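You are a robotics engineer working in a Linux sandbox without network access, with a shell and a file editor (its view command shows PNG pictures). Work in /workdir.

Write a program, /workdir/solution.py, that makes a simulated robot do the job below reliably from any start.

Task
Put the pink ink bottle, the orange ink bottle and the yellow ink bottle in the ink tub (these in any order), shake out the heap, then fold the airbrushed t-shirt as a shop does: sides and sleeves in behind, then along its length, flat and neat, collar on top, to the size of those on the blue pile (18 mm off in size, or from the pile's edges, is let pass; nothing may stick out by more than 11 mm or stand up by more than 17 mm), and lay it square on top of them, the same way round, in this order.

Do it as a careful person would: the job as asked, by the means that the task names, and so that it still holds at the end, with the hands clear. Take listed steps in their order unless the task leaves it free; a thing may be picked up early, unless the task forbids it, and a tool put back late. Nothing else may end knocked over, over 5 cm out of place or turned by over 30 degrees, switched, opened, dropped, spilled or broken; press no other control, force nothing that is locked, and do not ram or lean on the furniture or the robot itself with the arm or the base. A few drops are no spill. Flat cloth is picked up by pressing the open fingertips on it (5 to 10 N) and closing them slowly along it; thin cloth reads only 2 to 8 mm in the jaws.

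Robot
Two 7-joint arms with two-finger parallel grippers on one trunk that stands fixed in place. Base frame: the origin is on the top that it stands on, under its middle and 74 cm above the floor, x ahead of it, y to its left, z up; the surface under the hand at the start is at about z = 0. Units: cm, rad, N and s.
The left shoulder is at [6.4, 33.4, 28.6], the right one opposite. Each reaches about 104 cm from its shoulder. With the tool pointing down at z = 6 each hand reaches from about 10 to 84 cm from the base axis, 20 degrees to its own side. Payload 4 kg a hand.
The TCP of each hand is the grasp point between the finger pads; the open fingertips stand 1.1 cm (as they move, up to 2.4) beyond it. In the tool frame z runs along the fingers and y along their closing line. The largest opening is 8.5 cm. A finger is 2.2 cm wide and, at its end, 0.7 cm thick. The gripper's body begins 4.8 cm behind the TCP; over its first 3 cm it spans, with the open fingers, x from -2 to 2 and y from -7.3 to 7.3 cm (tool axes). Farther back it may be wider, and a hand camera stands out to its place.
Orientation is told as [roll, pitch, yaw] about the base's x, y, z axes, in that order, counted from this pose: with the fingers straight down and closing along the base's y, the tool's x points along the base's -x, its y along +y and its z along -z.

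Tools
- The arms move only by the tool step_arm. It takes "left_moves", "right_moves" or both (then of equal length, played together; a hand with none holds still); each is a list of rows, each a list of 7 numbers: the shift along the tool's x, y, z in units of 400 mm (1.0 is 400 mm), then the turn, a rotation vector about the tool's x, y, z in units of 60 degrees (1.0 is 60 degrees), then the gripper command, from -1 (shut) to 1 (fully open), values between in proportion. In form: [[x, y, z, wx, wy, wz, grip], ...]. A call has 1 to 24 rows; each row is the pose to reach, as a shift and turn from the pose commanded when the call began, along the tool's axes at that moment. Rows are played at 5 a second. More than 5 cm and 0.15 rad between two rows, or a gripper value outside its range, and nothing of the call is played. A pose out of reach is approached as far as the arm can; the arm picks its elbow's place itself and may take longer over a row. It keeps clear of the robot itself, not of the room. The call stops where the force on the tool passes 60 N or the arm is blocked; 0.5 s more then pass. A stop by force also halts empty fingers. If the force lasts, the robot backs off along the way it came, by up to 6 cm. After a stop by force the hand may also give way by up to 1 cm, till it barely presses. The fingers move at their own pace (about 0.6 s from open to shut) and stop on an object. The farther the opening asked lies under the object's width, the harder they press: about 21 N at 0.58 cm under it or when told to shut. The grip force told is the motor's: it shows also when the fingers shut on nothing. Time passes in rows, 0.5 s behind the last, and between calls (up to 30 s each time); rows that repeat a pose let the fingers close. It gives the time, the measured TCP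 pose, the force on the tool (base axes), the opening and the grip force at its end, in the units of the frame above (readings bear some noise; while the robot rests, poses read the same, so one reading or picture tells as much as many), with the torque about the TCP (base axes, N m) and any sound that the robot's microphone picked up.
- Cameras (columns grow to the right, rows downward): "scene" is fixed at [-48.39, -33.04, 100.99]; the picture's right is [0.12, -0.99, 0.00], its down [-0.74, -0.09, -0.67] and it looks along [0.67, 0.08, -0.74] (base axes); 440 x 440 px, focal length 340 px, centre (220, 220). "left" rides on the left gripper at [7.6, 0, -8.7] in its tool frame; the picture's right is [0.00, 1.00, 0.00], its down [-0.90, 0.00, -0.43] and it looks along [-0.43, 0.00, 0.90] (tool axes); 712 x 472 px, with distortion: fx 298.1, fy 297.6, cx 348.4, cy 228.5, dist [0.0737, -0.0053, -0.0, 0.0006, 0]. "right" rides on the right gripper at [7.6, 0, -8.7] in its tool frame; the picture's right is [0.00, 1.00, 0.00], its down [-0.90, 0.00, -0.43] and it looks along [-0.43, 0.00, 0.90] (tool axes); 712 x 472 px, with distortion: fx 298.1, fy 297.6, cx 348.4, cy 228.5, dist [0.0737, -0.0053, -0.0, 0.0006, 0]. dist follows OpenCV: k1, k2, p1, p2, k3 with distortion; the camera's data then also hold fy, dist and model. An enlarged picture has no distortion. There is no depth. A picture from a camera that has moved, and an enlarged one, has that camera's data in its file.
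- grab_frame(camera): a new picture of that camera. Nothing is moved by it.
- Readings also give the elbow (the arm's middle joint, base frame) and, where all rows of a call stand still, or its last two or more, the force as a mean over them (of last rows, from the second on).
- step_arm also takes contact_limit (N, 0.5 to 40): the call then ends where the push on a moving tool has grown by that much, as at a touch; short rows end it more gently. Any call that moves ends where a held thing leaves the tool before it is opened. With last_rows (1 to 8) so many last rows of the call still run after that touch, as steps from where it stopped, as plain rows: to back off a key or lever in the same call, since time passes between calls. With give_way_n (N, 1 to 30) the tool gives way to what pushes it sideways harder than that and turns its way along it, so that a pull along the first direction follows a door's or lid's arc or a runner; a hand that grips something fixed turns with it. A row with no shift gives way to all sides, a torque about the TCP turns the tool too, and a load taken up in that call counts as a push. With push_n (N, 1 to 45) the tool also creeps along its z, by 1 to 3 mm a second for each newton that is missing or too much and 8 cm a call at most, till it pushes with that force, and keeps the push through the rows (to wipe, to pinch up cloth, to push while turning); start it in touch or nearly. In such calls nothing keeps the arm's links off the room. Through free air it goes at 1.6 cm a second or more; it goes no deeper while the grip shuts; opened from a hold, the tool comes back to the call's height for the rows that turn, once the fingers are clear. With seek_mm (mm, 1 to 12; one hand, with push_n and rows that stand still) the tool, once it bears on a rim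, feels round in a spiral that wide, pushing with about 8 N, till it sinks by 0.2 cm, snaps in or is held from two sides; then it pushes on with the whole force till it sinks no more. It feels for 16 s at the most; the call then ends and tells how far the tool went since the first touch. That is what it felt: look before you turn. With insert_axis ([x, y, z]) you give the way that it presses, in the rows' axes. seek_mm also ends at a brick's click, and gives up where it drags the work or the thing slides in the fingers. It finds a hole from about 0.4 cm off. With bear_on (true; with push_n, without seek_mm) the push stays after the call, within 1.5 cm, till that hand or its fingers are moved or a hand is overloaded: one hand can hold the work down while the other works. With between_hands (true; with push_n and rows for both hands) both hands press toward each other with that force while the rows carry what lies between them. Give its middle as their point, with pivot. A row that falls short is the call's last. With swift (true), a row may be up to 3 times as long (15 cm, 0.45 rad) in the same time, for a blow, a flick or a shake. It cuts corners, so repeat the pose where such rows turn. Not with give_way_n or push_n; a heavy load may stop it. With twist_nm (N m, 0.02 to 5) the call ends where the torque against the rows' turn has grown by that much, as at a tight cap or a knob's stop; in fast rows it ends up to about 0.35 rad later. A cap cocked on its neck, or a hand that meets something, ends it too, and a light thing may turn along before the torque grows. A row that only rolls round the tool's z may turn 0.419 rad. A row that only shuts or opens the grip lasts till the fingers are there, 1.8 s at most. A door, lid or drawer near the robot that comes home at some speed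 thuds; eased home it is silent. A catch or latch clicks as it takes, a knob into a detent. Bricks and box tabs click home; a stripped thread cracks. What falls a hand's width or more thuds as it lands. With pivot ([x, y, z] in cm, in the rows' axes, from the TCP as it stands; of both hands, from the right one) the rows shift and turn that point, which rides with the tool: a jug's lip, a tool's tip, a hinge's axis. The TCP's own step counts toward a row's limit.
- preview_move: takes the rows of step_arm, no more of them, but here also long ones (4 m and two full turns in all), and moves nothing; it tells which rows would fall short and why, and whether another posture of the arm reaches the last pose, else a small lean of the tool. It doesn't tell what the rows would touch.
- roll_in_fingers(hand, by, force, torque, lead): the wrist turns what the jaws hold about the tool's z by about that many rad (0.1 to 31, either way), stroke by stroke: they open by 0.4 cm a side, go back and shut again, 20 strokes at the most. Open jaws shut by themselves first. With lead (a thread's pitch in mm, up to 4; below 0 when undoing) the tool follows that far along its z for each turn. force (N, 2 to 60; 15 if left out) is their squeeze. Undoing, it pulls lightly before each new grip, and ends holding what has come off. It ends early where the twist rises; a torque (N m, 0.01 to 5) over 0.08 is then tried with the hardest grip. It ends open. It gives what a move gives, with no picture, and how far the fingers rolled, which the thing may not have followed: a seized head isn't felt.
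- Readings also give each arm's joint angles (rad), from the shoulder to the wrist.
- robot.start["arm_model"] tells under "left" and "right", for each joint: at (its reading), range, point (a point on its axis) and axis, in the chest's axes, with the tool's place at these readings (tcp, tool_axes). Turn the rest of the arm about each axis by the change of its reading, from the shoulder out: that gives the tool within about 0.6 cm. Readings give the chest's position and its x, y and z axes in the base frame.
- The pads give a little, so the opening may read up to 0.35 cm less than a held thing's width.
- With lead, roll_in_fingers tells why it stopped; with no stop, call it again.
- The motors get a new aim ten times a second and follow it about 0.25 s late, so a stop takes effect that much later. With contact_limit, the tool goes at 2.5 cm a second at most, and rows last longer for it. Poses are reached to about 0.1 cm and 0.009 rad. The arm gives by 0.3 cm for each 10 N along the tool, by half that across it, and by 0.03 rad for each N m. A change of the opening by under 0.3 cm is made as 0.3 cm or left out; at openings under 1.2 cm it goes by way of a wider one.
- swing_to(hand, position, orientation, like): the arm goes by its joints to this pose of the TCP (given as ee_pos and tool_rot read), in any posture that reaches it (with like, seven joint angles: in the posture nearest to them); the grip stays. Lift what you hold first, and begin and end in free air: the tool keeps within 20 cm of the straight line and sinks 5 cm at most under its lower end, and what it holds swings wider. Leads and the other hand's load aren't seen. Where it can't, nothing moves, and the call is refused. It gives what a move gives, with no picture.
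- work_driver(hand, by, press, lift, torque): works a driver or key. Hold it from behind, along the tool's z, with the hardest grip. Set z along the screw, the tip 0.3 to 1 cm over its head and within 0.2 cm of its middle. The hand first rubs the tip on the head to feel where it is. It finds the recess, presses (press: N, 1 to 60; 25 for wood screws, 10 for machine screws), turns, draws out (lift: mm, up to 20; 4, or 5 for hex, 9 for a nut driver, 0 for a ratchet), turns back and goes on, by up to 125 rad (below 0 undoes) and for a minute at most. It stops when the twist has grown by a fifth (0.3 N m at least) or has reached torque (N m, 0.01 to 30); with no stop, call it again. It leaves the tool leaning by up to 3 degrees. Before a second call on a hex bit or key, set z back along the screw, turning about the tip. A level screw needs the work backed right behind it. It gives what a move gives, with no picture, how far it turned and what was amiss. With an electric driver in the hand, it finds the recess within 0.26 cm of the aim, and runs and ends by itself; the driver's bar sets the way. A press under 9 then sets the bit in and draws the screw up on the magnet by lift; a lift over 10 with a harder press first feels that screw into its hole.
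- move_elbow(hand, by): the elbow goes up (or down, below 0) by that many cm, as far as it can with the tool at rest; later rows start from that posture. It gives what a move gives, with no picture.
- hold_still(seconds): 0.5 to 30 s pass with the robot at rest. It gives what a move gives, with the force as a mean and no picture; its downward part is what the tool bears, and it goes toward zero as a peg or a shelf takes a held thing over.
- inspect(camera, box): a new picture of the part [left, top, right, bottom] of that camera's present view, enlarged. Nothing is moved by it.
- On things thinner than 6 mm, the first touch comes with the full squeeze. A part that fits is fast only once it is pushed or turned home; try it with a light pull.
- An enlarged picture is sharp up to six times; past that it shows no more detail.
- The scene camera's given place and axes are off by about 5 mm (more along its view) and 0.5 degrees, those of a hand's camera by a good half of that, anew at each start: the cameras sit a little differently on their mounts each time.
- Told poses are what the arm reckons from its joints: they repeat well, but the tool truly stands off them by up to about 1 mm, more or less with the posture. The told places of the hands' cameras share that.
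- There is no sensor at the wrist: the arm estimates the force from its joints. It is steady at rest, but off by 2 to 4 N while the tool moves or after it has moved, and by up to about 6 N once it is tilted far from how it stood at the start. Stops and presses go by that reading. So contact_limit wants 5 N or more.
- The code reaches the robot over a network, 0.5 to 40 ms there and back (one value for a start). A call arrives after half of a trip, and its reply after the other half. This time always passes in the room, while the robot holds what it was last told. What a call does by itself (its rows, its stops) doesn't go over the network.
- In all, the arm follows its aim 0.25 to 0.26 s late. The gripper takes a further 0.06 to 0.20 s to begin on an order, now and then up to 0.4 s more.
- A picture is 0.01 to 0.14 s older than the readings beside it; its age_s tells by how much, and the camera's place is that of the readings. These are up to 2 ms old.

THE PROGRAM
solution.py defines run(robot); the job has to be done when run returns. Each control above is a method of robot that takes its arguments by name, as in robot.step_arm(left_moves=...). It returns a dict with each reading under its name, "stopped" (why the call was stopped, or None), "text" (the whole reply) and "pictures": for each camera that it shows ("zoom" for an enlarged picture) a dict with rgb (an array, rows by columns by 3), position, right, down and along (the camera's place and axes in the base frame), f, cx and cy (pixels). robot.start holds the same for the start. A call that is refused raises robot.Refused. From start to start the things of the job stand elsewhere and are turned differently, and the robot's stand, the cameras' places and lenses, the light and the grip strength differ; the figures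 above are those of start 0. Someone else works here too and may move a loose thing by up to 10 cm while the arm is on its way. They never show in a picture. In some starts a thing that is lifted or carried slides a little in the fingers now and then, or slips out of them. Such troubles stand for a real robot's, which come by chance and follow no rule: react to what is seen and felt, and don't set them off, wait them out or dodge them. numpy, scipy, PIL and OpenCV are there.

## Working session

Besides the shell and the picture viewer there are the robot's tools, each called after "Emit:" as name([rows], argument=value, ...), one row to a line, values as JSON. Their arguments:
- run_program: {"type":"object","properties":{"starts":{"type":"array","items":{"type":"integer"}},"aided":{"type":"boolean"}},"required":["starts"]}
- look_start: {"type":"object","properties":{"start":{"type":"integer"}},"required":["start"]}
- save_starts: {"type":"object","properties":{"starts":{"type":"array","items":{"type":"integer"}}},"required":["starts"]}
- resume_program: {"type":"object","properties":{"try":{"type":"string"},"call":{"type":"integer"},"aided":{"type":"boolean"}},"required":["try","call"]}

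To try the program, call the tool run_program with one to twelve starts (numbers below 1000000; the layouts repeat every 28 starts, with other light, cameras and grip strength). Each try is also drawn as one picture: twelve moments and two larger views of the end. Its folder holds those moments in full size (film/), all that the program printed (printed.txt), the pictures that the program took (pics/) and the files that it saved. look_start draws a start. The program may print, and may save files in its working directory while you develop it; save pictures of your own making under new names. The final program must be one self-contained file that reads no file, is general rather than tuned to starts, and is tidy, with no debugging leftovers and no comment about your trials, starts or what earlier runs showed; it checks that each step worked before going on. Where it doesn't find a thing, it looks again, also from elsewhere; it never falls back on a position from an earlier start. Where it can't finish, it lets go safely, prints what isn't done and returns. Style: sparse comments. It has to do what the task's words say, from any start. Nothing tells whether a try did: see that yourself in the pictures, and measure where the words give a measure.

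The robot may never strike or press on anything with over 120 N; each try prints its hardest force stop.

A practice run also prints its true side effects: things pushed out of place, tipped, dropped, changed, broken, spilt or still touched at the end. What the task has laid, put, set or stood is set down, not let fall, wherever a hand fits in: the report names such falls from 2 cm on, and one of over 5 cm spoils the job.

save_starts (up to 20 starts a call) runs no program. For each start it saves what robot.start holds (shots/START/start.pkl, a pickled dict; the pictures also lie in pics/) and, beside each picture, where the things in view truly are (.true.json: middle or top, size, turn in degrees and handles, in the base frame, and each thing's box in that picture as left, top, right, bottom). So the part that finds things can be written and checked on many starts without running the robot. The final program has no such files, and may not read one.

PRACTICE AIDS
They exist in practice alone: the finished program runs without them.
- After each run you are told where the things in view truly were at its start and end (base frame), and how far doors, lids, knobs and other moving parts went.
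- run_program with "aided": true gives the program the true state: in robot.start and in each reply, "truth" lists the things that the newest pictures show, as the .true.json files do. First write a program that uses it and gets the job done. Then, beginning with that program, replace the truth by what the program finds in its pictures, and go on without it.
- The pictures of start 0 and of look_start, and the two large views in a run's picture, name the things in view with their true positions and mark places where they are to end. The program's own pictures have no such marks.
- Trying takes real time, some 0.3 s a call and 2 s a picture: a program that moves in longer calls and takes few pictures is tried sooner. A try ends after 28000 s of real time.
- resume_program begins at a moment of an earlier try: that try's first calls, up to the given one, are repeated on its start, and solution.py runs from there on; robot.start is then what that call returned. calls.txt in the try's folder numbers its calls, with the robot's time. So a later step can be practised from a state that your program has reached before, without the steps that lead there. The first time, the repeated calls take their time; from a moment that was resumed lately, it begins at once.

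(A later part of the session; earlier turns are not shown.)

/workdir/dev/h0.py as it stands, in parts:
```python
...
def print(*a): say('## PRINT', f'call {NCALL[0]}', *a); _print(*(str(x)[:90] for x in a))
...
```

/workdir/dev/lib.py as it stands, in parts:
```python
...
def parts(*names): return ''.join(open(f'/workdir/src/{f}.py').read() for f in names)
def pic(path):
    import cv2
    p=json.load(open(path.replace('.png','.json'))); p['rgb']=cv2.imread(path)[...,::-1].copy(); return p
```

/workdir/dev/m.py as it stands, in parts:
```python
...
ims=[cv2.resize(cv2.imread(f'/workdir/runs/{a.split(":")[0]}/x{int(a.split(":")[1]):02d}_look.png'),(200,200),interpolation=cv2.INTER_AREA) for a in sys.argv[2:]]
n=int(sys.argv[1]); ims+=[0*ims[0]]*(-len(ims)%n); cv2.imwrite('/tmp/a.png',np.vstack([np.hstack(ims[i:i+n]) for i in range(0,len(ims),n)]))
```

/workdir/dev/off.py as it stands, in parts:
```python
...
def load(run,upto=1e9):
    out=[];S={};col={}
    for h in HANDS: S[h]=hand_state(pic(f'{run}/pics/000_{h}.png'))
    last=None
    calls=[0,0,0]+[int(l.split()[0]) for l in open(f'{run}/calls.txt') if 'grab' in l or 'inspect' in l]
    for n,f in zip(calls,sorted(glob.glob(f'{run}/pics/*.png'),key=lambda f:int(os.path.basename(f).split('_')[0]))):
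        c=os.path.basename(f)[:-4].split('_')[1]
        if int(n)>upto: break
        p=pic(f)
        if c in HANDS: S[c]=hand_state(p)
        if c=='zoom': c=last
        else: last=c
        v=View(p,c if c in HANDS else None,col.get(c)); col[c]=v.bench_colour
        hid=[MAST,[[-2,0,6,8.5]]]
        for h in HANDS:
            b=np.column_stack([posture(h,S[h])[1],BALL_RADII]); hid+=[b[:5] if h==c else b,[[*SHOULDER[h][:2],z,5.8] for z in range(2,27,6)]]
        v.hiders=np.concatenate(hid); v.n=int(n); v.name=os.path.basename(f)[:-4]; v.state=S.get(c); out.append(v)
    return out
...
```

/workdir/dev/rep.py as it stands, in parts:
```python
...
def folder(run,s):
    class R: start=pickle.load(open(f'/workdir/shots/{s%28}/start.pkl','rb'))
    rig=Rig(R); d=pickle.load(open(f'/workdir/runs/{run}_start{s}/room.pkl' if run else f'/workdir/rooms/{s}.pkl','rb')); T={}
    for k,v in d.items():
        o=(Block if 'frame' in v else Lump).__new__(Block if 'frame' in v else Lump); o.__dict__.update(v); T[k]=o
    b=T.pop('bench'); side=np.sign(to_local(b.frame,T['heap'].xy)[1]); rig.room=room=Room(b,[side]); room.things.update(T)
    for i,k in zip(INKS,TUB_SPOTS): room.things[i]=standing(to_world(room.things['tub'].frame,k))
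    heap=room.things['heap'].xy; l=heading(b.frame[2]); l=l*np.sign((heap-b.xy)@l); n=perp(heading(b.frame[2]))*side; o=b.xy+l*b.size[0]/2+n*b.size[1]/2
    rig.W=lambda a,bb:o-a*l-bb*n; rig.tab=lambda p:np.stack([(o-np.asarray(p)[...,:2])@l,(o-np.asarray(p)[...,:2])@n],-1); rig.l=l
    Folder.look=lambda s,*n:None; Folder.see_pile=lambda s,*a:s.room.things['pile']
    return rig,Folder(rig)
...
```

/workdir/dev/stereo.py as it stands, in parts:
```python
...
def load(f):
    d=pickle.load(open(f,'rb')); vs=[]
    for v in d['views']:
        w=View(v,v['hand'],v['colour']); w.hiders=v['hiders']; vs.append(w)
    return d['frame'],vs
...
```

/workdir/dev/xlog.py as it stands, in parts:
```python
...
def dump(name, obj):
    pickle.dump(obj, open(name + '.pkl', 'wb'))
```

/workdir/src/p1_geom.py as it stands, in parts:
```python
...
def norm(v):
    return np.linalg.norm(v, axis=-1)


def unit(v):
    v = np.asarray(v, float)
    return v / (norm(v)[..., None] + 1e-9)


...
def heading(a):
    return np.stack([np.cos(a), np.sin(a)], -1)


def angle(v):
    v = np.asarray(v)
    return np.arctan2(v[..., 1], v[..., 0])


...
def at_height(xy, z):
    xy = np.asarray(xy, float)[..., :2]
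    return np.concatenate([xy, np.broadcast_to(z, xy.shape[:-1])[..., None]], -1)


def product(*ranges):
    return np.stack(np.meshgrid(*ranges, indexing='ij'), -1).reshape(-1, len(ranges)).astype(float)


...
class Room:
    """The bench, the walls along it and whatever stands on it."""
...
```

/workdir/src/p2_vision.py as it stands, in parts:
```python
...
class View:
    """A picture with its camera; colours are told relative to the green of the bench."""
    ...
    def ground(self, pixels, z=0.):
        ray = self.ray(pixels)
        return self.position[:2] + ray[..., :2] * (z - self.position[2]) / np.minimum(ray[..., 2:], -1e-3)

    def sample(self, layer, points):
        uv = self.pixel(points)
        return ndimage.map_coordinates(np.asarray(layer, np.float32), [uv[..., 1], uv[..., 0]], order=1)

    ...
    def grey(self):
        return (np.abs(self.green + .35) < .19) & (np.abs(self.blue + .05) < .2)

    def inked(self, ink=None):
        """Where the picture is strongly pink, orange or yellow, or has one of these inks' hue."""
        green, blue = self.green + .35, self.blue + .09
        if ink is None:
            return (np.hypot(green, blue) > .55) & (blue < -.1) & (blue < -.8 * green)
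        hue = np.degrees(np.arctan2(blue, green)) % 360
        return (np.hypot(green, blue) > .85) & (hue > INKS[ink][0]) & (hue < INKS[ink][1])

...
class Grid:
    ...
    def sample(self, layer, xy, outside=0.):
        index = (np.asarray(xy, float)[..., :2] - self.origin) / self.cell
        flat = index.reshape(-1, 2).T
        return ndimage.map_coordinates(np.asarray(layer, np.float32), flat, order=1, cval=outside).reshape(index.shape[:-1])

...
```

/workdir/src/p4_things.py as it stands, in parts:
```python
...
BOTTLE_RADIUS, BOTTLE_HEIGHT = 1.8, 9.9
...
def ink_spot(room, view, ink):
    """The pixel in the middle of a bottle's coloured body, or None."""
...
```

```bash
cd /workdir; sed -n 1,330p src/p8*.py
```

```text
# ---------------------------------------------------------------- folding

LENGTH = HALF_SHIRT[:, 0].max()
STROKE = 3.
PACKET_HEIGHT = 2.9
FOLD_HOLD = 6.5  # this far from the middle, a pinch at the packet's fold also bears the side flaps
CREASE_FRAME, CREASE_DROP = lay_frame(*fold_line(1)), 38.
CREASE_FOOTPRINT = footprint_of(CREASE_FRAME, 0.)


class Folder(Shaker):
    """Folds the open shirt face down into a packet, and turns that over onto the pile."""

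    def __init__(self, rig):
        super().__init__(rig)
        self.pile_hand = max(HANDS, key=lambda hand: self.reach.of(hand, self.room.things['pile'].corners()).min())
        self.home = self.reach.kept_free = self.see_pile()
        self.width = self.home.size[1] - .9
        self.plan_ahead()

    def fold_and_stack(self):
        """Does the shirt's part of the job, starting again from the shaking if a fold goes wrong."""
        self.look(self.heap.xy + 17 * heading(np.arange(8) * np.pi / 4), 2.)
        history = []
        for tries in range(5, -1, -1):
            try:
                strip = self.fold_sides(self.shake_out(history))
                return self.stack(self.fold_length(strip), tries > 1)
            except Failed as trouble:
                print('Starting the fold again:', trouble)
                self.look(self.free_hands())
                history = ['mishap'] if self.shirt.area > .55 * PATTERN.area else []
        raise GiveUp('the shirt could not be folded')

    def plan_ahead(self):
        """Chooses where the pile is to stand for the last lay, by how well everything before that can be done."""
        plans, rates = [], [-np.inf]
        for score, *work in self.work_places()[:5]:
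            rates.append(min(self.work_back(*work), 5))
            plans.append((score + rates[-1], work))
            note('work place', plans[-1][0], score, work[0].frame, work[1])
            if rates[-1] > 3 or rates[-1] > -8 and abs(rates[-1] - rates[-2]) < .5:
                break
        score, best = max(plans, key=lambda plan: plan[0], default=(-99, None))
        if score < -40:
            raise GiveUp('there is no room to fold the shirt and lay it on the pile')
        if best != work:
            self.work_back(*best)

    def work_back(self, work, hand_order):
        """Finds the routes for the packet and the strip, and rates the first folds; returns the score of the best."""
        self.work, self.hand_order = work, hand_order
        packet, strip = (Block([0, 0, 0], [length, self.width], 3.) for length in (LENGTH / 2, LENGTH))
        self.packet_routes = self.routes(packet, [[0, 0]], self.rate_packet_places, self.plan_onto_pile)
        self.strip_routes = self.routes(strip, [[-16, 0], [16, 0]], self.rate_strip_places, self.plan_length_fold)
        return self.rate_first_folds() + 2 * min(4 - self.packet_routes.cost[:-1].min(), 0)

    def routes(self, block, spots, rate, plan):
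        frames, fit = places(self.reach, at_height(block.rim(), 0.))
        ease = rate(frames) + np.minimum(fit - 2, 0)
        plans = {i: best_of(plan, [(block.at(frames[i]), False)]) for i in distinct(frames, ease, 24, 11.)}
        goals = [(frames[i], min(plan[0], ease[i] + 3)) for i, plan in plans.items() if plan]
        note('goals', [(goal.round(1).tolist(), float(round(score, 1))) for goal, score in goals])
        return Routes(self.reach, frames, fit, spots, goals)

    def bring(self, block, routes, plan):
        """Slides the folded shirt until the next step is easy; returns it and the plan for that step."""
        for moves in range(7):
            here = best_of(plan, [[block]])
            note('bring', plan.__name__, block.frame, here and here[0], routes.entry(block.frame, 200)[0])
            if here and here[0] > min(1., routes.entry(block.frame, 200)[0] - 1) - moves:
                return block, here[1:]
            note('tick')
            try:
                keys = routes.leg(block.frame)
                note('leg', {hand: k[-1] for hand, k in keys.items()}, {hand: k[0] for hand, k in keys.items()})
                self.slide(keys, 7.5, self.check_unmoved)
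                frame = self.slid_to(block.frame, keys)
            except Missed:
                frame = block.frame
            except Failed:
                if here:
                    return block, here[1:]
                raise
            block = self.see_folded(frame, LENGTH if block.size[0] > .7 * LENGTH else LENGTH / 2)
        raise Failed('the shirt could not be slid into reach')

    # ---- the sides

    def rate_creased(self, frames, side):
        """How well the other side could be folded in, and the rest done, after a lay by a fold line to these frames."""
        shirts = shifted(frames, to_local(CREASE_FRAME, [0, -1.5]) * [1, side], -side * CREASE_FRAME[2])
        ease = self.reach.of_pair(shirts, np.array([[1.8, -16], [35.7, -25]]) * [1, side], np.pi / 2,
                                  np.array([[1.8, -4], [35.7, 6]]) * [1, side])
        return np.minimum(ease, self.strip_routes.entry(shifted(shirts, [LENGTH / 2, 0]))[0] + 4)

    def rate_first_folds(self):
        """Notes the ease of the best first fold for each hand at the hem and each side, and the good ones' places."""
        scores, good = {(hand, side): -40. for hand in HANDS for side in (1, -1)}, []
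        for side in (1, -1):
            for hands, _, frames, _, score in lay_places(self.reach, (HANDS, HANDS[::-1]), CREASE_DROP, CREASE_FOOTPRINT,
                                               self.rate_creased, 41.6, side, 1.5, True):
                scores[hands[0], side] = max(scores[hands[0], side], score.max())
                good.append(at_height(frames[score.argmax()], score.max()))
        note('first folds', {k: round(v, 1) for k, v in scores.items()})
        best = max(scores.values())
        self.prospects = {key: 6 + .6 * (score - best) for key, score in scores.items()}
        self.good_places = [xy for *xy, score in good if score > best - 5]
        return best

    def plan_crease(self, holds, side):
        """A lay by the two ends of a fold line, to where the other side can be folded in."""
        span = norm(np.subtract(*holds[0][1].values())[:2]) if holds else 0.
        return plan_lay(self.rig, self.reach, holds, CREASE_DROP, CREASE_FOOTPRINT, self.rate_creased, span, (side,), 1.5, True)

    def plan_first_fold(self, side, least):
        match = self.match
        if not (match.score > 88 and match.print_seen > 12 and self.shirt.area > .8 * PATTERN.area and match.flat_side(side)):
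            raise Failed('the shirt is not open yet')
        along, line = heading(match.frame[2]), to_world(match.frame, fold_line(side))
        points = [self.edge(line[0] + 5 * along, -along) + 2 * along, self.edge(line[1] - 5 * along, along) - 2.4 * along]
        hands = [hand for hand in HANDS if self.prospects[hand, -side] > least]
        lay = self.plan_crease(grips(self.room, points, [match.frame[2] + np.pi / 2] * 2, .2, 4., hands), -side)
        return lay.score + 8 * match.near(SLEEVE_TIP * [1, side], 9), lay

    def shake_out(self, history):
        """Opens the shirt till it can be folded; returns the plan for the first fold."""
        held = []
        for count in range(24):
            plan = history and best_of(self.plan_first_fold, [(side, min(0, 14 - 2 * count)) for side in (1, -1)])
            if plan:
                return plan[1]
            note('tick')
            try:
                held = self.open_further(held, history)
            except Failed as trouble:
                print('Looking at the shirt again:', trouble)
                self.look(self.free_hands())
                held = held if isinstance(trouble, Missed) else []
                history += [] if isinstance(trouble, Missed) else ['mishap']
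        raise GiveUp('the shirt could not be shaken out')

    def edge(self, start, direction):
        point = self.shirt.edge(start, direction, 20)
        if point is None:
            raise Failed('the shirt is out of shape')
        return point

    def edge_line(self, frame, side, length):
        """The straight line y = a x + b, in the frame, along the shirt's long edge on that side."""
        edge = [self.shirt.edge(to_world(frame, [x, 0.]), side * perp(heading(frame[2])), 20) for x in np.arange(3, length - 5, 1.)]
        edge = [point for point in edge if point is not None]
        if len(edge) < 8:
            raise Failed('the shirt is out of shape')
        return np.polyfit(*to_local(frame, edge).T, 1)

    def edge_holds(self, edges, inward, opening, slack=.25, thick=0., hands=HANDS):
        """Holds with one finger on the bench beside each of these edge points, and the other on the cloth."""
        points = [edge + (opening / 2 - .7) * inward for edge in edges]
        return grips(self.room, points, [angle(inward)] * 2, slack, opening, hands, thick)

    def lay_creased(self, lay, **how):
        """Hangs the shirt from a fold line and lays it face down, that side and sleeve on its back."""
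        note('crease lay', lay.score, lay.frame, lay.way[0], lay.starts)
        self.take(lay, **how)
        self.lay_down(lay, shake=True)
        self.look_behind(lay, CREASE_FOOTPRINT)

    def creased_side(self):
        """The side that has been folded in, the line along its crease, and whether the rest lies flat."""
        match = self.match
        if match.score < 68 or match.print_seen > 12:
            raise Failed('the first fold went wrong')
        side = min((1, -1), key=lambda side: match.near([16, 17.4 * side], 8))
        slope, offset = self.edge_line(match.frame, side, LENGTH)
        off = side * (offset + slope * np.array([2., 44.])) - self.width / 2
        note('crease', side, off, match.flat_side(-side), match.near([48, 0], 7), match.near([0, 0], 9), match.stray)
        if np.abs(off).max() > 2.6:
            raise Failed('the first fold is crooked')
        flat = match.flat_side(-side) and match.near([48, 0], 7) > .55 and match.near([0, 0], 9) > .6 and match.stray < 10
        return side, np.array([*to_world(match.frame, [0, offset]), match.frame[2] + np.arctan(slope)]), flat

    def lay_again(self, side, crease):
        """Hangs the shirt from the ends of its crease and lays it anew."""
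        outward = side * perp(heading(crease[2]))
        edges = [self.edge(to_world(crease, [x, -5 * side]), outward) for x in (2.2, 43.)]
        self.lay_creased(self.plan_crease(self.edge_holds(edges, -outward, 4., thick=.2), side), toward=-outward)

    def plan_turn_over(self, holds, crease, inward, peak, rests):
        """The score, holds and keys that carry an edge over a crease (a point on it, and the way across it)."""
        options, turns = [], np.linspace(0, np.pi, 7)[1:]
        for score, starts in holds:
            keys = {}
            for (hand, s), rest in zip(starts.items(), rests):
                shut = changed(closed_to(s, 0., inward), (0, 0, 1.3))
                radius = (crease - tips_of(shut)) @ inward
                keys[hand] = k = np.repeat(shut[None], len(turns) + 2, 0)
                k[1:, :2] += np.r_[radius * (1 - np.cos(turns)), 2 * radius + STROKE + 2][:, None] * inward
                k[1:, 2] = tip_length(0.) + rest + np.r_[peak * max(radius, 4.) * np.sin(turns), .3]
            keys = with_leans(self.room, keys, (0,))
            margin = self.rig.margin(subdivide(keys)).min()
            if margin > -.3:
                options.append((score + 2 * min(margin - 2, 0), starts, keys, inward))
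        if not options:
            raise Failed('the hands cannot make that fold')
        return max(options, key=lambda option: option[0])

    def turn_over(self, starts, keys, inward):
        note('turn over', starts, {hand: k[-2] for hand, k in keys.items()})
        self.approach(starts)
        self.pinch(starts, inward)
        self.rig.glide(self.rig.script(*starts).to({hand: k[1:-1] for hand, k in keys.items()}, 2.7))
        self.release(starts, inward, STROKE)

    def plan_side_fold(self, side, crease):
        along, inward = heading(crease[2]), side * perp(heading(crease[2]))
        hem = self.edge(to_world(self.match.frame, [6, -side * 13]), -along)
        tip = self.corner_at(SLEEVE_TIP * [1, -side], 8.)[0]
        edges = [self.edge(point, -inward) for point in (hem + 1.8 * along, tip - 1.3 * along + 5 * inward)]
        return self.plan_turn_over(self.edge_holds(edges, inward, 3.6), crease[:2] - (self.width + .3) * inward, inward, .7, (1.1, 2.3))

    def fold_sides(self, lay):
        """Folds both sides and sleeves in behind; returns the strip."""
        self.lay_creased(lay)
        for tries in range(4, -1, -1):
            side, crease, flat = self.creased_side()
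            plan = flat and best_of(self.plan_side_fold, [(side, crease)])
            note('tick')
            try:
                if plan and (plan[0] > -2 or tries < 3):
                    self.turn_over(*plan[1:])
                    return self.see_folded(shifted(crease, [LENGTH / 2, -side * self.width / 2]), LENGTH)
                if tries:
                    self.lay_again(side, crease)
            except Missed as trouble:
                print('Looking at the shirt again:', trouble)
                self.look(self.free_hands())
        raise Failed('the sides could not be folded in')

    def see_folded(self, frame, length):
        """Finds the strip or the packet that lies about there, as a block that points to its collar."""
        packet = length < .7 * LENGTH
        self.look(to_world(frame, product(np.array([-1, 0, 1]) * (length / 2 + 4), [-14, 14])), 1.5 if packet else .8)
        box = block_round(self.shirt.outline, 0.)
        frame = np.array([*box.xy, frame[2] + wrap(4 * (box.frame[2] - frame[2])) / 4])
        frame = shifted(frame, [-length / 2, 0])
        sides = np.array([self.edge_line(frame, side, length) for side in (1, -1)])
        slope, offset = sides.mean(0)
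        frame = shifted(frame, [0, offset], np.arctan(slope))
        local = to_local(frame, self.shirt.outline)
        inner = local[np.abs(local[:, 1]) < 8, 0]
        foot, collar = np.median(inner[inner < length / 2]), np.percentile(inner[inner > length / 2], 85)
        block = Block(shifted(frame, [(foot + collar) / 2, 0]), [collar - foot, (sides[0] - sides[1]) @ [length / 2, 1]], 3.)
        note('measured', self, block, block.frame, block.size, 'taper', (sides[0] - sides[1])[0] * length, 'out', block.distance(self.shirt.outline).max())
        error = block.size - (self.home.size if packet else [LENGTH, self.width])
        if np.abs(error).max() > 2.4 or block.distance(self.shirt.outline).max() > 1.6:
            raise Failed('the fold is not neat')
        return block

    # ---- the length

    def end_edges(self, block, end, y, seen):
        """The two points of the block's hem (-1) or collar (1) end at that distance from its middle line, +y first."""
        if not seen:
            return to_world(block.frame, product([end * block.size[0] / 2], [y, -y]))
        return [self.edge(to_world(block.frame, [end * (block.size[0] / 2 - 8), side * y]), end * heading(block.frame[2]))
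                for side in (1, -1)]

    def rate_strip_places(self, frames):
        ease = self.reach.of_pair(frames, [[-23, 8.5], [-23, -8.5]], 0., [[26, 8.5], [26, -8.5]])
        return np.minimum(ease, self.packet_routes.entry(shifted(frames, [LENGTH / 4, 0]))[0] + 6)

    def plan_length_fold(self, strip, seen=True):
        along, edges = heading(strip.frame[2]), self.end_edges(strip, -1, strip.size[1] / 2 - 2.3, seen)
        crease = to_world(strip.frame, [.1, 0])
        return self.plan_turn_over(self.edge_holds(edges, along, 4., thick=.3), crease, along, .6, (1.6, 1.6))

    def fold_length(self, strip):
        """Turns the hem over onto the shoulders; returns the packet."""
        for _ in range(4):
            strip, plan = self.bring(strip, self.strip_routes, self.plan_length_fold)
            try:
                self.turn_over(*plan)
                return self.see_folded(shifted(strip.frame, [LENGTH / 4, 0]), LENGTH / 2)
            except Missed as trouble:
                print('Looking at the shirt again:', trouble)
                self.free_hands()
                strip = self.see_folded(strip.frame, LENGTH)
        raise Failed('the shirt could not be folded along its length')

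    # ---- onto the pile

    def view_pile(self):
        pile = self.room.things['pile']
        hands = [self.pile_hand] if self.reach.of(OTHER[self.pile_hand], pile.xy) < 3 else HANDS
        return self.rig.look(at_height(to_world(pile.frame, 15 * product([-1, 0, 1], [-1, 0, 1])), pile.height), hands)

    def see_pile(self, height=PILE_HEIGHT):
        for _ in range(4):
            old, views = self.room.things['pile'], [self.view_pile()]
            pile, match = find_pile(views, old.xy, height)
            note('pile', self, pile, match, views)
            if match > .4:
                self.room.things['pile'] = pile
                if norm(pile.xy - old.xy) < 4:
                    return pile
            else:
                self.rig.survey(views, .55)
                found = Room(self.room.bench, self.room.walls)
                find_things(found, views)
                self.room.things['pile'] = found.things.get('pile', old)
        raise GiveUp('the pile is not in sight')

    def stacking_lay(self, starts, pile, turn):
        """The lay that draws a packet, hanging from its fold, over the pile from the collar's end."""
        drop = LENGTH / 2 - 2.5
        way = np.array([[-drop - 4, drop + 3], [-drop - 4, drop + .5], [-.85 * drop - 3, .85 * drop], [-.6 * drop - 2, .6 * drop],
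                        [-.3 * drop - 1, .3 * drop + 2], [-2, 4.4], [0, 3.8]]) + [0, pile.height - .2]
        frame = shifted(pile.frame, [3.9 - pile.size[0] / 2, 0], np.pi)
        return Lay(starts, frame, turn, drop + 1, way, .3, STROKE)

    def rate_work_place(self, goal, score):
        pile, options = self.room.things['pile'], []
        if norm(goal.xy - pile.xy) > 0:
            score += .5 * min(self.plan_pile_slide(pile, goal.frame)[0] - 3, 0) + .5 * self.plan_pushes(goal, [*pile.xy, goal.frame[2]], [1.5])[0]
        lay = self.stacking_lay({}, goal, 0.)
        self.room.things['pile'] = goal
        for hands in (HANDS, HANDS[::-1]):
            ready = {}
```

```bash
cd /workdir; sed -n 330,600p src/p8*.py
```

```text
            ready = {}
            for hand, side in zip(hands, (1, -1)):
                xy = to_world(lay.frame, [lay.way[0, 0], FOLD_HOLD * side])
                yaw = azimuth(hand, xy) + wrap(lay.frame[2] + side * np.pi / 2 - azimuth(hand, xy))
                ready[hand] = state(xy, lay.way[0, 1], yaw, opening=0.)[None]
            ready = {hand: k[0] for hand, k in with_leans(self.room, ready, ()).items()}
            options.append((score + lay.rate_descent(self.rig, lay.descent_keys(self.room, ready)), goal, hands))
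        self.room.things['pile'] = pile
        return max(options, key=lambda option: option[0])

    def work_places(self):
        """Where the pile could stand for both hands to reach over it: (score, pile, the hands at its -y and +y)."""
        pile = self.room.things['pile']
        frames = np.vstack([pile.frame] + [at_height(self.reach.spots, pile.frame[2] + turn) for turn in (-.3, -.15, 0, .15, .3)])
        distance = norm(frames[:, :2] - pile.xy)
        fit = self.room.free(to_world(frames[:, None], pile.rim()), ignore=('pile',)).min(1)
        score = np.minimum(fit - 4, 0) - 99 * (fit < 2) - .04 * distance - 3 * np.abs(frames[:, 2] - pile.frame[2]) - 1.5
        score[0] = 0.
        ease = np.minimum(self.reach.of_pair(frames, [[-12, 8], [-12, -8]], None, [[14, 8], [14, -8]]), 5)
        for i in np.flatnonzero(score + ease > -10)[1:]:
            gaps = self.pile_gaps(pile, frames[i])[1]
            score[i] -= 99 * (gaps.min() < min(gaps[0], 1.5))
        plans = [best_of(self.rate_work_place, [(pile.at(frames[i]), score[i])]) for i in [0, *distinct(frames, score + ease, 20, 6.)]]
        return sorted((plan for plan in plans if plan and plan[0] > -40), key=lambda plan: -plan[0])

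    def pile_gaps(self, pile, goal):
        """The frames of the pile on its straight way to a goal, and the room round it in each."""
        frames = np.linspace(pile.frame, [*goal[:2], pile.frame[2] + wrap(goal[2] - pile.frame[2])], 7)
        return frames, self.room.free(to_world(frames[:, None], pile.rim()), ignore=('pile',)).min(1)

    def plan_pile_slide(self, pile, goal):
        frames, gaps = self.pile_gaps(pile, goal)
        score, keys = plan_slide(self.room, frames, [[0, 0]], pile.height + .4, ('pile',))
        if gaps.min() < min(gaps[0], 1.5) or score < -20:
            raise Failed('the pile cannot be slid there')
        return score, keys

    def plan_push(self, pile, shift):
        """The score and the keys of the hand that best pushes the pile that far by the foot of one of its sides."""
        way, gaps = unit(shift), self.pile_gaps(pile, pile.frame + [*shift, 0])[1]
        if gaps.min() < min(gaps[[0, -1]].min(), 1.) - .3 or gaps[-1] < -3:
            return -99., None
        face = pile.xy - way * (np.abs(to_local([0, 0, pile.frame[2]], way)) @ pile.size / 2 + 1)
        tips, tip, options = np.linspace(face - 2.5 * way, face + shift, 6), tip_length(OPEN), []
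        flip, tilt = product([0, np.pi], [.12, .25, .4, .55, .7]).T[..., None]
        ignore = [name for name in self.room.things if name.startswith(('pile', 'rag'))]
        for hand in HANDS:
            yaw = azimuth(hand, tips[3]) + wrap(angle(way) + flip - azimuth(hand, tips[3]))
            keys = state(tips - tip * np.sin(tilt)[..., None] * way, .7 + tip * np.cos(tilt) + .9 * np.sin(tilt), yaw, tilt[..., None] * way)
            margin = self.room.margin(hand, np.hstack([keys, changed(keys[:, [0, -1]], (0, 0, 9))]), ignore=ignore).min(1)
            margin = np.minimum(margin, self.room.margin(hand, keys[:, 0], ignore=('pile',)) + 3)
            score = np.minimum(margin - 3, 0) - 99 * (margin < 0) - 4 * np.abs(tilt[:, 0] - .4)
            options.append((score.max(), {hand: keys[score.argmax()]}))
        return max(options, key=lambda option: option[0])

    def plan_pushes(self, pile, goal, shortfalls):
        """The best way back, or nearly, by pushes along the goal's axes: its score, and its first push's shift and keys."""
        way, axes = -to_local(goal, pile.xy), np.array([heading(goal[2]), perp(heading(goal[2]))])
        shorts = [[0, 0]] + [short * np.array(share) for short in shortfalls for share in ([1, 0], [0, 1], [.7, .7])]
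        for short, shares in itertools.product(shorts, (product([1], [1]), product([.7, .4], [1, .5]))):
            parts, options = (way - np.clip(way, np.negative(short), short))[:, None] * axes, []
            for (one, two), (a, b) in itertools.product((parts, parts[::-1]), shares):
                legs = [leg for leg in (a * one, b * two, (1 - a) * one, (1 - b) * two) if norm(leg) > 1.2]
                if not legs:
                    return -2 * norm(short), None, None
                plans = [self.plan_push(pile.at(pile.frame + [*sum(legs[:i], np.zeros(2)), 0]), leg) for i, leg in enumerate(legs)]
                score = min(score for score, _ in plans) - .5 * len(legs) + .01 * norm(legs[-1]) - 2 * norm(short)
                options.append((score, legs[0], plans[0][1]))
            if max(score for score, _, _ in options) > -40:
                return max(options, key=lambda option: option[0])
        raise Failed('the pile cannot be pushed back')

    def rate_packet_places(self, frames):
        """How well a packet could be taken by its fold from there, to be laid on the pile."""
        ease = self.reach.of_pair(frames, [[-10, 8], [-10, -8]], 0., hands=self.hand_order[:1])
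        turn = np.abs(wrap(frames[:, 2] + np.pi - self.work.frame[2]))
        ease = np.min([ease, self.off_lane(frames), 2 * self.reach.free(to_world(frames, [-13.5, 0]))], 0)
        return np.minimum(ease, 5) - 5 * np.maximum(turn - 1.6, 0) - .5 * turn - .02 * norm(frames[:, :2] - self.work.xy)

    def lane(self):
        """The pile's way to the work place."""
        return Lump(np.vstack([self.home.corners(), self.work.corners()]), 0.)

    def off_lane(self, frames):
        return self.lane().distance(to_world(frames[..., None, :], self.home.rim())).min(-1)

    def plan_onto_pile(self, packet, seen=True, pile=None):
        """A lay by the fold that turns the packet over onto the pile at the work place."""
        if pile is None and self.off_lane(packet.frame) < 1:
            raise Failed('the shirt lies in the way of the pile')
        edges, along = self.end_edges(packet, -1, FOLD_HOLD, seen), heading(packet.frame[2])
        options, old, pile = [], self.room.things['pile'], pile or self.work
        self.room.things['pile'] = pile
        for score, starts in self.edge_holds(edges, along, 5.2, .2, 1., self.hand_order[:1]):
            ends = {hand: to_world(pile.frame, [0, side * FOLD_HOLD]) for hand, side in zip(starts, (-1, 1))}
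            lay = self.stacking_lay(starts, pile, turn_between(starts, ends))
            options.append((score + lay.work_out(self.rig), lay))
        self.room.things['pile'] = old
        if not options or max(score for score, _ in options) < -40:
            raise Failed('the shirt cannot be brought to the pile')
        return max(options, key=lambda option: option[0])

    def check_pile_unmoved(self, hand):
        pile = self.room.things['pile']
        view, rim = self.rig.view(hand), at_height(to_world(pile.frame, .6 * pile.rim()), pile.height)
        if (view.sees(rim) & (view.sample(view.bench(), rim) > .5)).any():
            raise Missed('the pile has been moved')

    def slide_pile(self, goal):
        """Draws the bare pile to a place by its top."""
        pile = self.see_pile()
        for _ in range(5):
            if norm(pile.xy - goal.xy) < 2.5:
                break
            try:
                keys = self.plan_pile_slide(pile, goal.frame)[1]
                self.slide(keys, 12., self.check_pile_unmoved)
                self.room.things['pile'] = pile.at(self.slid_to(pile.frame, keys))
            except Missed as trouble:
                print('Looking at the pile again:', trouble)
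            pile = self.see_pile()
        return pile

    def push_pile(self, pile, shift, keys):
        (hand, rows), = keys.items()
        note('push', shift, hand, rows[0])
        self.approach({hand: rows[0]})
        self.clear_way(hand, rows, 0.)
        self.rig.skim(self.rig.script(hand).to({hand: changed(rows[0], (0, 0, 2))}).to(keys, 1.6), ('pile',))
        self.room.things['pile'] = pile.at(pile.frame + [*shift + self.rig.aim[hand][:2] - rows[-1, :2], 0])
        self.rig.play(self.rig.script(hand).by(-2.5 * unit(shift)).by((0, 0, 10)))

    def return_pile(self):
        """Pushes the pile, with the shirt on it, back to where it stood."""
        goal = np.array([*self.home.xy, self.work.frame[2]])
        for tries in range(9, -1, -1):
            pile = self.see_pile(PILE_HEIGHT + PACKET_HEIGHT)
            if norm(pile.xy - goal[:2]) < (2.2 if tries > 4 else 3.8):
                return
            try:
                _, shift, keys = self.plan_pushes(pile, goal, [1.5, 2.7, 3.9])
                if keys is None:
                    return
                self.push_pile(pile, shift, keys)
            except Failed as trouble:
                print('Looking at the pile again:', trouble)
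                self.free_hands()
        raise GiveUp('the pile is not back in its place')

    def lay_on_pile(self, packet, pile):
        """Takes the packet by its fold, through all its layers, and draws it onto the pile."""
        for least in (.62, .62, .45, .12):
            score, lay = self.plan_onto_pile(packet, True, pile)
            note('onto', score, lay.frame, lay.turn, lay.drop, lay.starts)
            try:
                self.take(lay, toward=heading(packet.frame[2]), press=.2, least=least)
                note('pinched', self)
                return self.lay_down(lay)
            except Missed as trouble:
                print('Looking at the shirt again:', trouble)
                self.free_hands()
                packet = self.see_folded(packet.frame, LENGTH / 2)
        raise Failed('the folded shirt could not be picked up')

    def see_top(self, pile):
        """The shirt on the pile as a block, and whether it lies there neatly, the right way round."""
        self.room.things['pile'] = Block(pile.frame, pile.size, pile.height + PACKET_HEIGHT)
        views = [self.view_pile()]
        top, match = find_pile(views, pile.xy, PILE_HEIGHT + PACKET_HEIGHT)
        self.shirt = Shirt(Room(self.room.bench, self.room.walls), views, pile.xy, top.height - 1.6)
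        note('pile', self, top, match, views)
        note('top', to_local(pile.frame, top.xy), wrap(top.frame[2] - pile.frame[2]), top.size - pile.size, top.distance(self.shirt.outline).max())
        return top, match > .4 and abs(wrap(top.frame[2] - pile.frame[2])) < .5 and norm(top.xy - pile.xy) < 7

    def square_up(self, pile):
        """Slides the shirt on the pile, by its worst-placed side, till their edges agree; says whether it lies neatly."""
        spots = np.array([[-7., 0], [7, 0], [0, 5], [0, -5]])
        for tries in range(3, -1, -1):
            top, on_pile = self.see_top(pile)
            off = norm(top.corners() - top.at(pile.frame).corners()).max()
            if not on_pile or off < 1.3 or not tries:
                break
            moves = to_world(pile.frame, spots) - to_world(top.frame, spots)
            worst = norm(moves).argmax()
            start, move = shifted(top.frame, spots[worst]), np.r_[moves[worst], wrap(pile.frame[2] - top.frame[2])]
            slack = np.r_[unit(moves[worst]), 0.]
            frames = start + np.array([0 * move, move + 1.1 * slack, move + .5 * slack])
            score, keys = plan_slide(self.room, frames, [[0, 0]], top.height - .8, ('pile',))
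            if score < -20:
                break
            note('nudge', spots[worst], move)
            self.slide(keys, 7.5, self.check_pile_unmoved)
        return on_pile and off < 2.6 and np.abs(top.size - pile.size - .7).max() < 2 and top.distance(self.shirt.outline).max() < 1.6

    def lift_off(self, pile):
        """Takes the shirt off the pile by a corner, and draws it out on the bench."""
        self.see_top(pile)
        self.room.things['pile'] = pile
        for point, inward, _ in self.shirt.tips() * 2:
            point = point + 3.5 * inward
            holds = grips(self.room, [point], [angle(inward) + np.pi / 2], .8, 4., ignore=('pile',))
            rise = (0, 0, pile.height * (pile.distance(point) < 2))
            try:
                lay = self.plan_line([(score, {hand: changed(s, rise) for hand, s in starts.items()}) for score, starts in holds])
                self.take(lay, feel=True)
            except Failed:
                continue
            self.lay_down(lay, shake=True)
            return self.look_behind(lay, LINE)
        raise GiveUp('the shirt lies untidily on the pile')

    def clear_pile(self, pile):
        """After a bad lay: takes the shirt off the pile and out of its way, and the pile back."""
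        self.reach.kept_free = self.lane()
        self.room.things['pile'] = Block(pile.frame, pile.size, pile.height + PACKET_HEIGHT)
        for _ in range(4):
            try:
                try:
                    self.look(self.free_hands())
                    aside = self.shirt.area > 220
                except Failed:
                    aside = False
                if aside and self.lane().distance(self.shirt.outline).min() > 1:
                    break
                self.line_lay(self.shirt.tips()) if aside else self.lift_off(pile)
            except Failed as trouble:
                print('Looking at the shirt again:', trouble)
        self.slide_pile(self.home)
        self.reach.kept_free = self.home

    def stack(self, packet, may_redo):
        """Turns the packet over onto the pile; says whether it lies there neatly."""
        if norm(self.see_pile().xy - self.home.xy) > 3:
            self.home = self.reach.kept_free = self.room.things['pile']
            self.plan_ahead()
        packet, _ = self.bring(packet, self.packet_routes, self.plan_onto_pile)
        note('checkpoint staged', packet.frame)
        pile = self.slide_pile(self.work)
        note('checkpoint pile brought', pile.frame, packet.frame, self.home.frame, self.hand_order)
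        try:
            self.reach.kept_free = self.lane()
            self.lay_on_pile(packet, pile)
            note('checkpoint laid')
            neat = self.square_up(pile)
            if may_redo and not neat:
                raise Failed('the shirt does not lie neatly on the pile')
        except Failed:
            self.clear_pile(pile)
            raise
        note('checkpoint squared')
        self.return_pile()
        return neat
```

```bash
cd /workdir; cat dev/lib.py; cat dev/ed.py; ls runs/028_start4 runs/028_start4/pics | head -80; grep -h "## BOTTLE" runs/028_start4/log.txt | cut -c1-220; sed -n 1,12p runs/028_start4/calls.txt | cut -c1-200
```

```text
import pickle,time,json,sys,glob,re,os,ast
def parts(*names): return ''.join(open(f'/workdir/src/{f}.py').read() for f in names)
def pic(path):
    import cv2
    p=json.load(open(path.replace('.png','.json'))); p['rgb']=cv2.imread(path)[...,::-1].copy(); return p
def sub(path, a, b, n=1):
    path='/workdir/'+path; s=open(path).read(); assert s.count(a)>=1, (path,a); s=s.replace(a,b) if n==0 else s.replace(a,b,n); open(path,'w').write(s)
def between(path, a, b, new):
    path='/workdir/'+path; s=open(path).read(); i=s.index(a); j=s.index(b,i) if b else len(s); open(path,'w').write(s[:i]+new+s[j:])
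P1,P2,P3,P4,P5,P6,P7,P8=('src/'+f for f in ('p1_geom.py','p2_vision.py','p3_rig.py','p4_things.py','p5_shirt.py','p6_plan.py','p7_cloth.py','p8_fold.py'))
runs/028_start4:
calls.txt
film
film.png
log.txt
pics
printed.txt
room.pkl
solution.py

runs/028_start4/pics:
000_left.json
000_left.png
000_right.json
000_right.png
000_scene.json
000_scene.png
002_left.json
002_left.png
003_right.json
003_right.png
006_left.json
006_left.png
008_right.json
008_right.png
011_left.json
011_left.png
013_right.json
013_right.png
016_left.json
016_left.png
019_left.json
019_left.png
030_left.json
030_left.png
032_left.json
032_left.png
048_left.json
048_left.png
053_right.json
053_right.png
062_right.json
062_right.png
068_right.json
068_right.png
071_right.json
071_right.png
083_left.json
083_left.png
086_left.json
086_left.png
090_right.json
090_right.png
098_right.json
098_right.png
106_right.json
106_right.png
123_left.json
123_left.png
126_left.json
126_left.png
128_right.json
128_right.png
145_left.json
145_left.png
147_left.json
147_left.png
149_right.json
149_right.png
165_right.json
165_right.png
169_left.json
169_left.png
171_right.json
171_right.png
188_right.json
188_right.png
190_right.json
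190_right.png
197_right.json
## BOTTLE 25 yellow [ 27.46 -15.29   2.2 ] 3.6 [0.38 1.83] [([27.4, -15.3, 1.8], 37.0, 90)]
## BOTTLE 66 pink [  9.31 -21.64  -1.26] 3.6 [0.44 2.03] [([9.4, -21.9, 1.8], -160.0, 90)]
## BOTTLE 101 pink [ 33.44 -38.71   1.79] 3.6 [0.49 1.46] [([33.7, -39.4, 5.0], -93.0, 0)]
## BOTTLE 119 pink [ 32.91 -16.86  -1.88] 3.6 [0.38 2.02] [([32.8, -17.0, 1.8], 164.0, 90)]
## BOTTLE 138 pink [ 30.11 -31.79  -1.04] 3.6 [0.92 1.27] [([31.0, -32.8, 5.0], -169.0, 0)]
## BOTTLE 164 pink [ 27.3  -48.71  -0.58] 3.6 [0.45 2.27] [([27.5, -48.7, 1.8], 57.0, 90)]
1 4.7 s step_arm
2 4.7 s grab_frame
3 4.8 s grab_frame
4 9.8 s step_arm
5 9.8 s grab_frame
6 13.5 s step_arm
7 13.6 s grab_frame
8 16.8 s step_arm
9 16.9 s grab_frame
10 20.3 s step_arm
11 20.4 s grab_frame
12 23.5 s step_arm
```

```bash
cd /workdir; cat > dev/t_bot.py <<'E'
from lib import *
exec(parts('p1_geom','p2_vision','p3_rig','p4_things'))
np.set_printoptions(precision=2, suppress=True, linewidth=200)
def note(*a): pass
def room_of(path):
    d=pickle.load(open(path,'rb')); T={}
    for k,v in d.items():
        o=(Block if 'frame' in v else Lump).__new__(Block if 'frame' in v else Lump); o.__dict__.update(v); T[k]=o
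    b=T.pop('bench'); r=Room(b,[1]); r.things.update(T); return r
cases=[]
for d in sorted(glob.glob('/workdir/runs/028_*')):
    files=[f for f in sorted(glob.glob(d+'/pics/*.png')) if not os.path.basename(f).startswith('000')]
    L=open(d+'/log.txt').read().split('\n'); n=0; room=room_of(d+'/room.pkl')
    for l in L:
        if '] grab' in l: n+=1
        if l.startswith('## BOTTLE'):
            ink=l.split()[3]; t=l[l.index('[(['):] if '[([' in l else None
            if t is None: continue
            t=eval(t)[0]; views=[]
            for f in files[max(n-6,0):n][::-1]:
                v=View(pic(f), 'left' if 'left' in f else 'right'); px=ink_spot(room,v,ink)
                if px is not None and norm(v.ground(px,t[0][2])-t[0][:2])<4: views.append((v,px))
                if len(views)==2: break
            if len(views)==2: cases.append((d[-9:],ink,t,views,room))
print(len(cases))
tiles=[]
for name,ink,t,views,room in cases:
    ims=[]
    for v,px in views:
        p=np.round(px).astype(int); im=np.pad(v.rgb,((50,50),(50,50),(0,0)))[p[1]:p[1]+100,p[0]:p[0]+100]; ims.append(im)
    im=np.hstack(ims).copy(); cv2.putText(im,f'{name[-2:]} {t[2]}',(2,12),0,.4,(255,255,0),1); tiles.append(im)
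while len(tiles)%7: tiles.append(0*tiles[0])
cv2.imwrite('/tmp/a.png',np.vstack([np.hstack(tiles[i:i+7]) for i in range(0,len(tiles),7)])[...,::-1])
pickle.dump([(n,i,t,[(v.__dict__,px) for v,px in vs]) for n,i,t,vs,r in cases],open('/tmp/bot.pkl','wb'))
E
cd dev; python t_bot.py
```

```text
59
```

View /tmp/a.png

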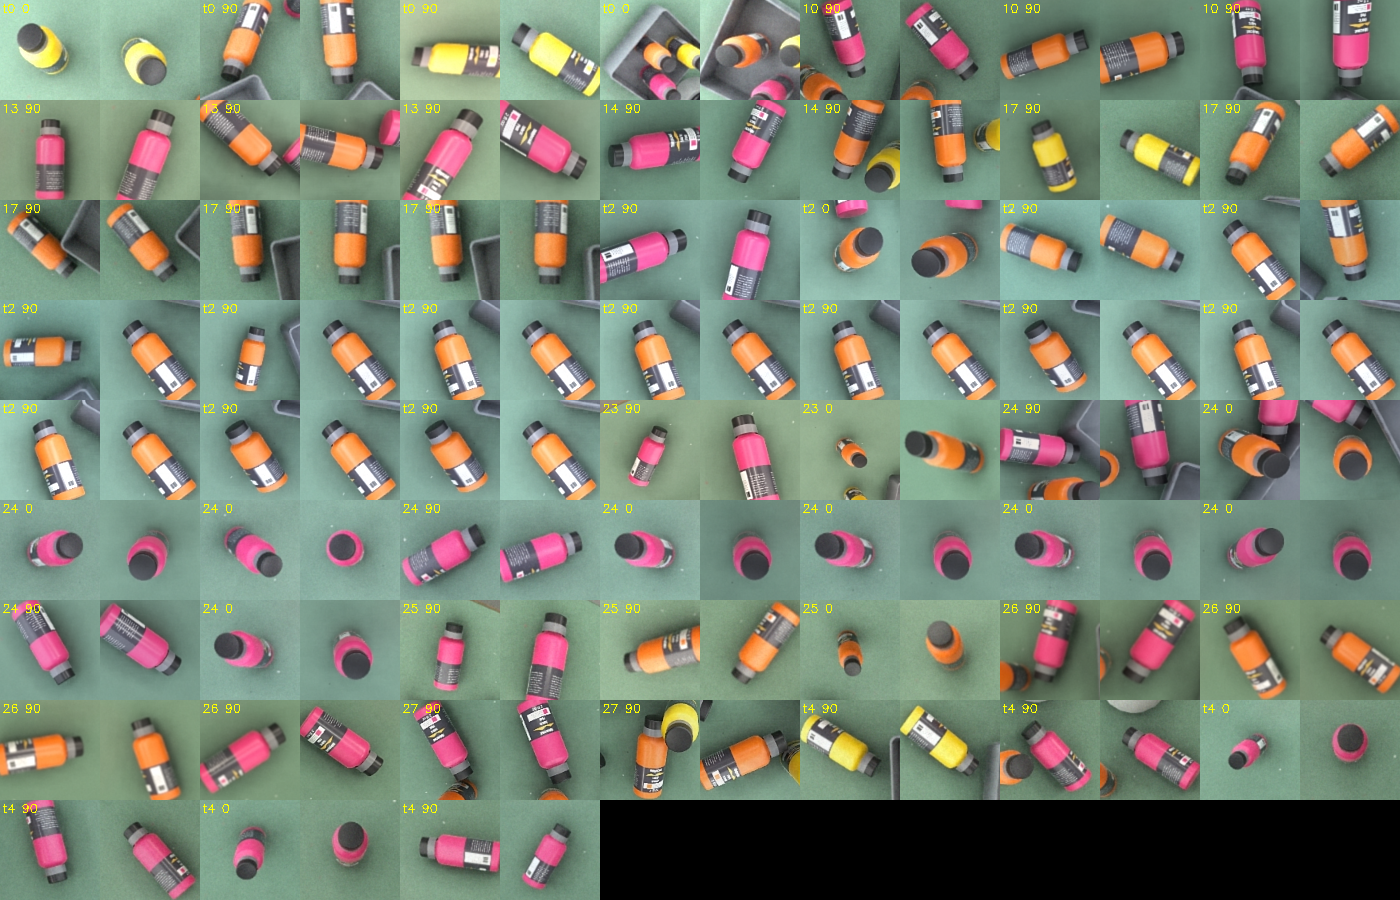

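```bash
cd /workdir; cat > dev/t_bot2.py <<'E'
from lib import *
exec(parts('p1_geom','p2_vision','p3_rig','p4_things'))
np.set_printoptions(precision=2, suppress=True, linewidth=200)
def upright(ink, views, body):
    xy = body + product(np.arange(-3, 3.1, .25), np.arange(-3, 3.1, .25))
    score = []
    for view in views:
        front = angle(view.position[:2] - body) + np.array([-1.4, -.7, 0, .7, 1.4])
        cap, shoulder = at_height(xy[:, None] + .8 * heading(np.arange(6) * np.pi / 3), BOTTLE_HEIGHT), at_height(xy[:, None] + 1.55 * heading(front), 6.4)
        black = view.grey() & (view.light < np.median(view.light))
        score += [view.sample(black, cap).mean(1), view.sample(view.inked(ink), shoulder).mean(1)]
    score = np.mean(score, 0)
    weight = np.exp(40 * (score - score.max()))
    return weight @ xy / weight.sum(), score.max()
res=[]
for n,ink,t,vs in pickle.load(open('/tmp/bot.pkl','rb')):
    S=[]
    for d,px in vs:
        v=View.__new__(View); v.__dict__.update(d); S.append((v,px))
    views=[v for v,_ in S]
    t0=time.time(); xy,s=upright(ink,views,np.mean([v.ground(px,5.) for v,px in S],0))
    b=[unit(v.position-t[0]) for v in views]
    res.append((t[2],s,norm(xy-t[0][:2]),norm(b[0]-b[1]),n,time.time()-t0))
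for r in sorted(res): print(r[0],np.array(r[1:4]),r[4],round(r[5],2))
E
cd dev; python t_bot2.py
```

```text
0 [0.8  0.37 0.56] 28_start0 0.03
0 [0.8  0.23 1.02] 8_start23 0.03
0 [0.87 0.76 0.91] 28_start0 0.03
0 [0.9  0.26 0.52] 8_start25 0.03
0 [0.93 0.28 0.54] 8_start24 0.03
0 [0.93 0.17 0.56] 28_start4 0.04
0 [0.97 0.29 0.54] 8_start24 0.03
0 [0.97 0.24 0.67] 28_start2 0.03
0 [0.98 0.23 0.53] 8_start24 0.03
0 [0.99 0.24 0.53] 8_start24 0.03
0 [1.   0.09 0.6 ] 8_start24 0.03
0 [1.   0.14 0.62] 28_start4 0.04
0 [1.   0.26 0.54] 8_start24 0.03
0 [1.   0.26 0.55] 8_start24 0.03
0 [1.   0.31 0.56] 8_start24 0.03
90 [0.3  1.65 0.52] 8_start25 0.02
90 [0.31 0.85 0.5 ] 8_start13 0.03
90 [0.35 1.12 0.51] 28_start0 0.03
90 [0.37 1.74 0.52] 28_start2 0.03
90 [0.4  3.43 0.5 ] 28_start0 0.03
90 [0.4  1.18 0.48] 8_start17 0.03
90 [0.41 2.48 0.5 ] 8_start17 0.03
90 [0.41 1.32 0.53] 8_start26 0.04
90 [0.44 0.74 0.6 ] 8_start14 0.03
90 [0.44 1.26 0.49] 28_start2 0.03
90 [0.44 1.83 0.52] 28_start2 0.03
90 [0.44 2.21 0.51] 8_start17 0.03
90 [0.46 1.76 0.5 ] 8_start26 0.03
90 [0.46 1.5  0.54] 8_start27 0.04
90 [0.47 1.45 0.54] 8_start13 0.03
90 [0.47 1.72 0.56] 8_start27 0.04
90 [0.47 1.81 0.51] 8_start17 0.03
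90 [0.47 1.95 0.49] 28_start2 0.03
90 [0.47 1.36 0.53] 8_start10 0.03
90 [0.47 2.43 0.49] 28_start2 0.03
90 [0.48 0.19 0.51] 28_start2 0.03
90 [0.48 1.25 0.49] 8_start13 0.03
90 [0.49 1.21 0.48] 28_start4 0.03
90 [0.49 2.33 0.48] 28_start2 0.03
90 [0.49 2.15 0.49] 28_start2 0.03
90 [0.49 2.3  0.48] 28_start2 0.03
90 [0.5  2.48 0.49] 28_start2 0.03
90 [0.51 0.38 0.57] 28_start4 0.04
90 [0.51 1.66 0.52] 28_start4 0.04
90 [0.52 2.15 0.49] 28_start2 0.03
90 [0.52 2.37 0.56] 8_start26 0.04
90 [0.52 2.44 0.49] 28_start2 0.03
90 [0.53 2.26 0.48] 28_start2 0.03
90 [0.54 1.83 0.61] 28_start4 0.04
90 [0.57 0.88 0.51] 8_start26 0.04
90 [0.57 0.75 0.54] 8_start10 0.03
90 [0.61 1.05 0.49] 8_start25 0.02
90 [0.62 0.94 0.5 ] 8_start24 0.03
90 [0.64 1.73 0.49] 8_start14 0.03
90 [0.64 1.55 0.49] 8_start24 0.03
90 [0.64 1.03 0.52] 8_start17 0.03
90 [0.64 0.93 0.59] 8_start10 0.03
90 [0.69 1.01 0.49] 8_start23 0.03
90 [0.72 0.43 0.51] 8_start24 0.03
```

```bash
cd /workdir/dev; python - <<'E'
s=open('t_bot2.py').read()
a=s.index('def upright'); b=s.index('res=[]')
s=s[:a]+'''def upright(ink, views, body):
    xy, score = body + product(np.arange(-3, 3.1, .25), np.arange(-3, 3.1, .25)), 0.
    for view in views:
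        def share(layer, turns, radius, z):
            around = heading(angle(view.position[:2] - body) + np.array(turns))
            return view.sample(layer, at_height(xy[:, None] + radius * around, z)).mean(1) / len(views)

        black, inked = view.grey() & (view.light < np.median(view.light)), view.inked(ink)
        score += (share(black, range(6), .8, BOTTLE_HEIGHT) + share(inked, [-1.4, -.7, 0, .7, 1.4], 1.55, 6.4)
                  - .5 * share(black | inked, [-1.6, -2.4, 3.1, 2.4, 1.6], 2.3, 8.5))
    weight = np.exp(20 * (score - score.max()))
    return weight @ xy / weight.sum(), score.max()
'''+s[b:]
open('t_bot2.py','w').write(s)
E
python t_bot2.py | awk '{print $1,$2,$3,$4}' | tr '\n' ';'
```

```text
0 [1.4 0.73 0.91];0 [1.6 0.37 0.56];0 [1.61 0.23 1.02];0 [1.73 0.23 0.52];0 [1.75 0.32 0.56];0 [1.8 0.35 0.54];0 [1.83 0.16 0.56];0 [1.94 0.25 0.54];0 [1.94 0.22 0.67];0 [1.96 0.21 0.53];0 [1.97 0.24 0.53];0 [2. 0.1 0.6];0 [2. 0.11 0.62];0 [2. 0.25 0.54];0 [2. 0.26 0.55];90 [0.59 1.76 0.52];90 [0.63 0.5 0.5;90 [0.67 3.41 0.5;90 [0.69 1.15 0.51];90 [0.71 1.13 0.48];90 [0.74 1.82 0.52];90 [0.77 2.31 0.49];90 [0.78 2.32 0.5;90 [0.79 1.22 0.49];90 [0.82 1.38 0.53];90 [0.82 1.88 0.51];90 [0.85 2. 0.49];90 [0.86 1.34 0.53];90 [0.86 2.22 0.49];90 [0.87 0.98 0.6;90 [0.87 1.77 0.52];90 [0.87 2.29 0.49];90 [0.88 1.29 0.48];90 [0.89 1.72 0.51];90 [0.89 1.74 0.49];90 [0.89 1.38 0.52];90 [0.9 1. 0.51];90 [0.91 2.52 0.49];90 [0.91 1.56 0.54];90 [0.92 1.74 0.56];90 [0.92 1.83 0.5;90 [0.94 0.33 0.51];90 [0.94 2.26 0.48];90 [0.94 0.63 0.57];90 [0.95 2.24 0.48];90 [0.96 1.53 0.54];90 [0.98 2.33 0.48];90 [1.02 1.79 0.61];90 [1.03 1.13 0.49];90 [1.03 2.4 0.56];90 [1.04 1.04 0.59];90 [1.1 1.68 0.49];90 [1.11 0.76 0.54];90 [1.13 0.26 0.51];90 [1.17 1.14 0.49];90 [1.21 1.32 0.52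];90 [1.23 0.79 0.5;90 [1.34 1.51 0.49];90 [1.36 1.31 0.49];
```

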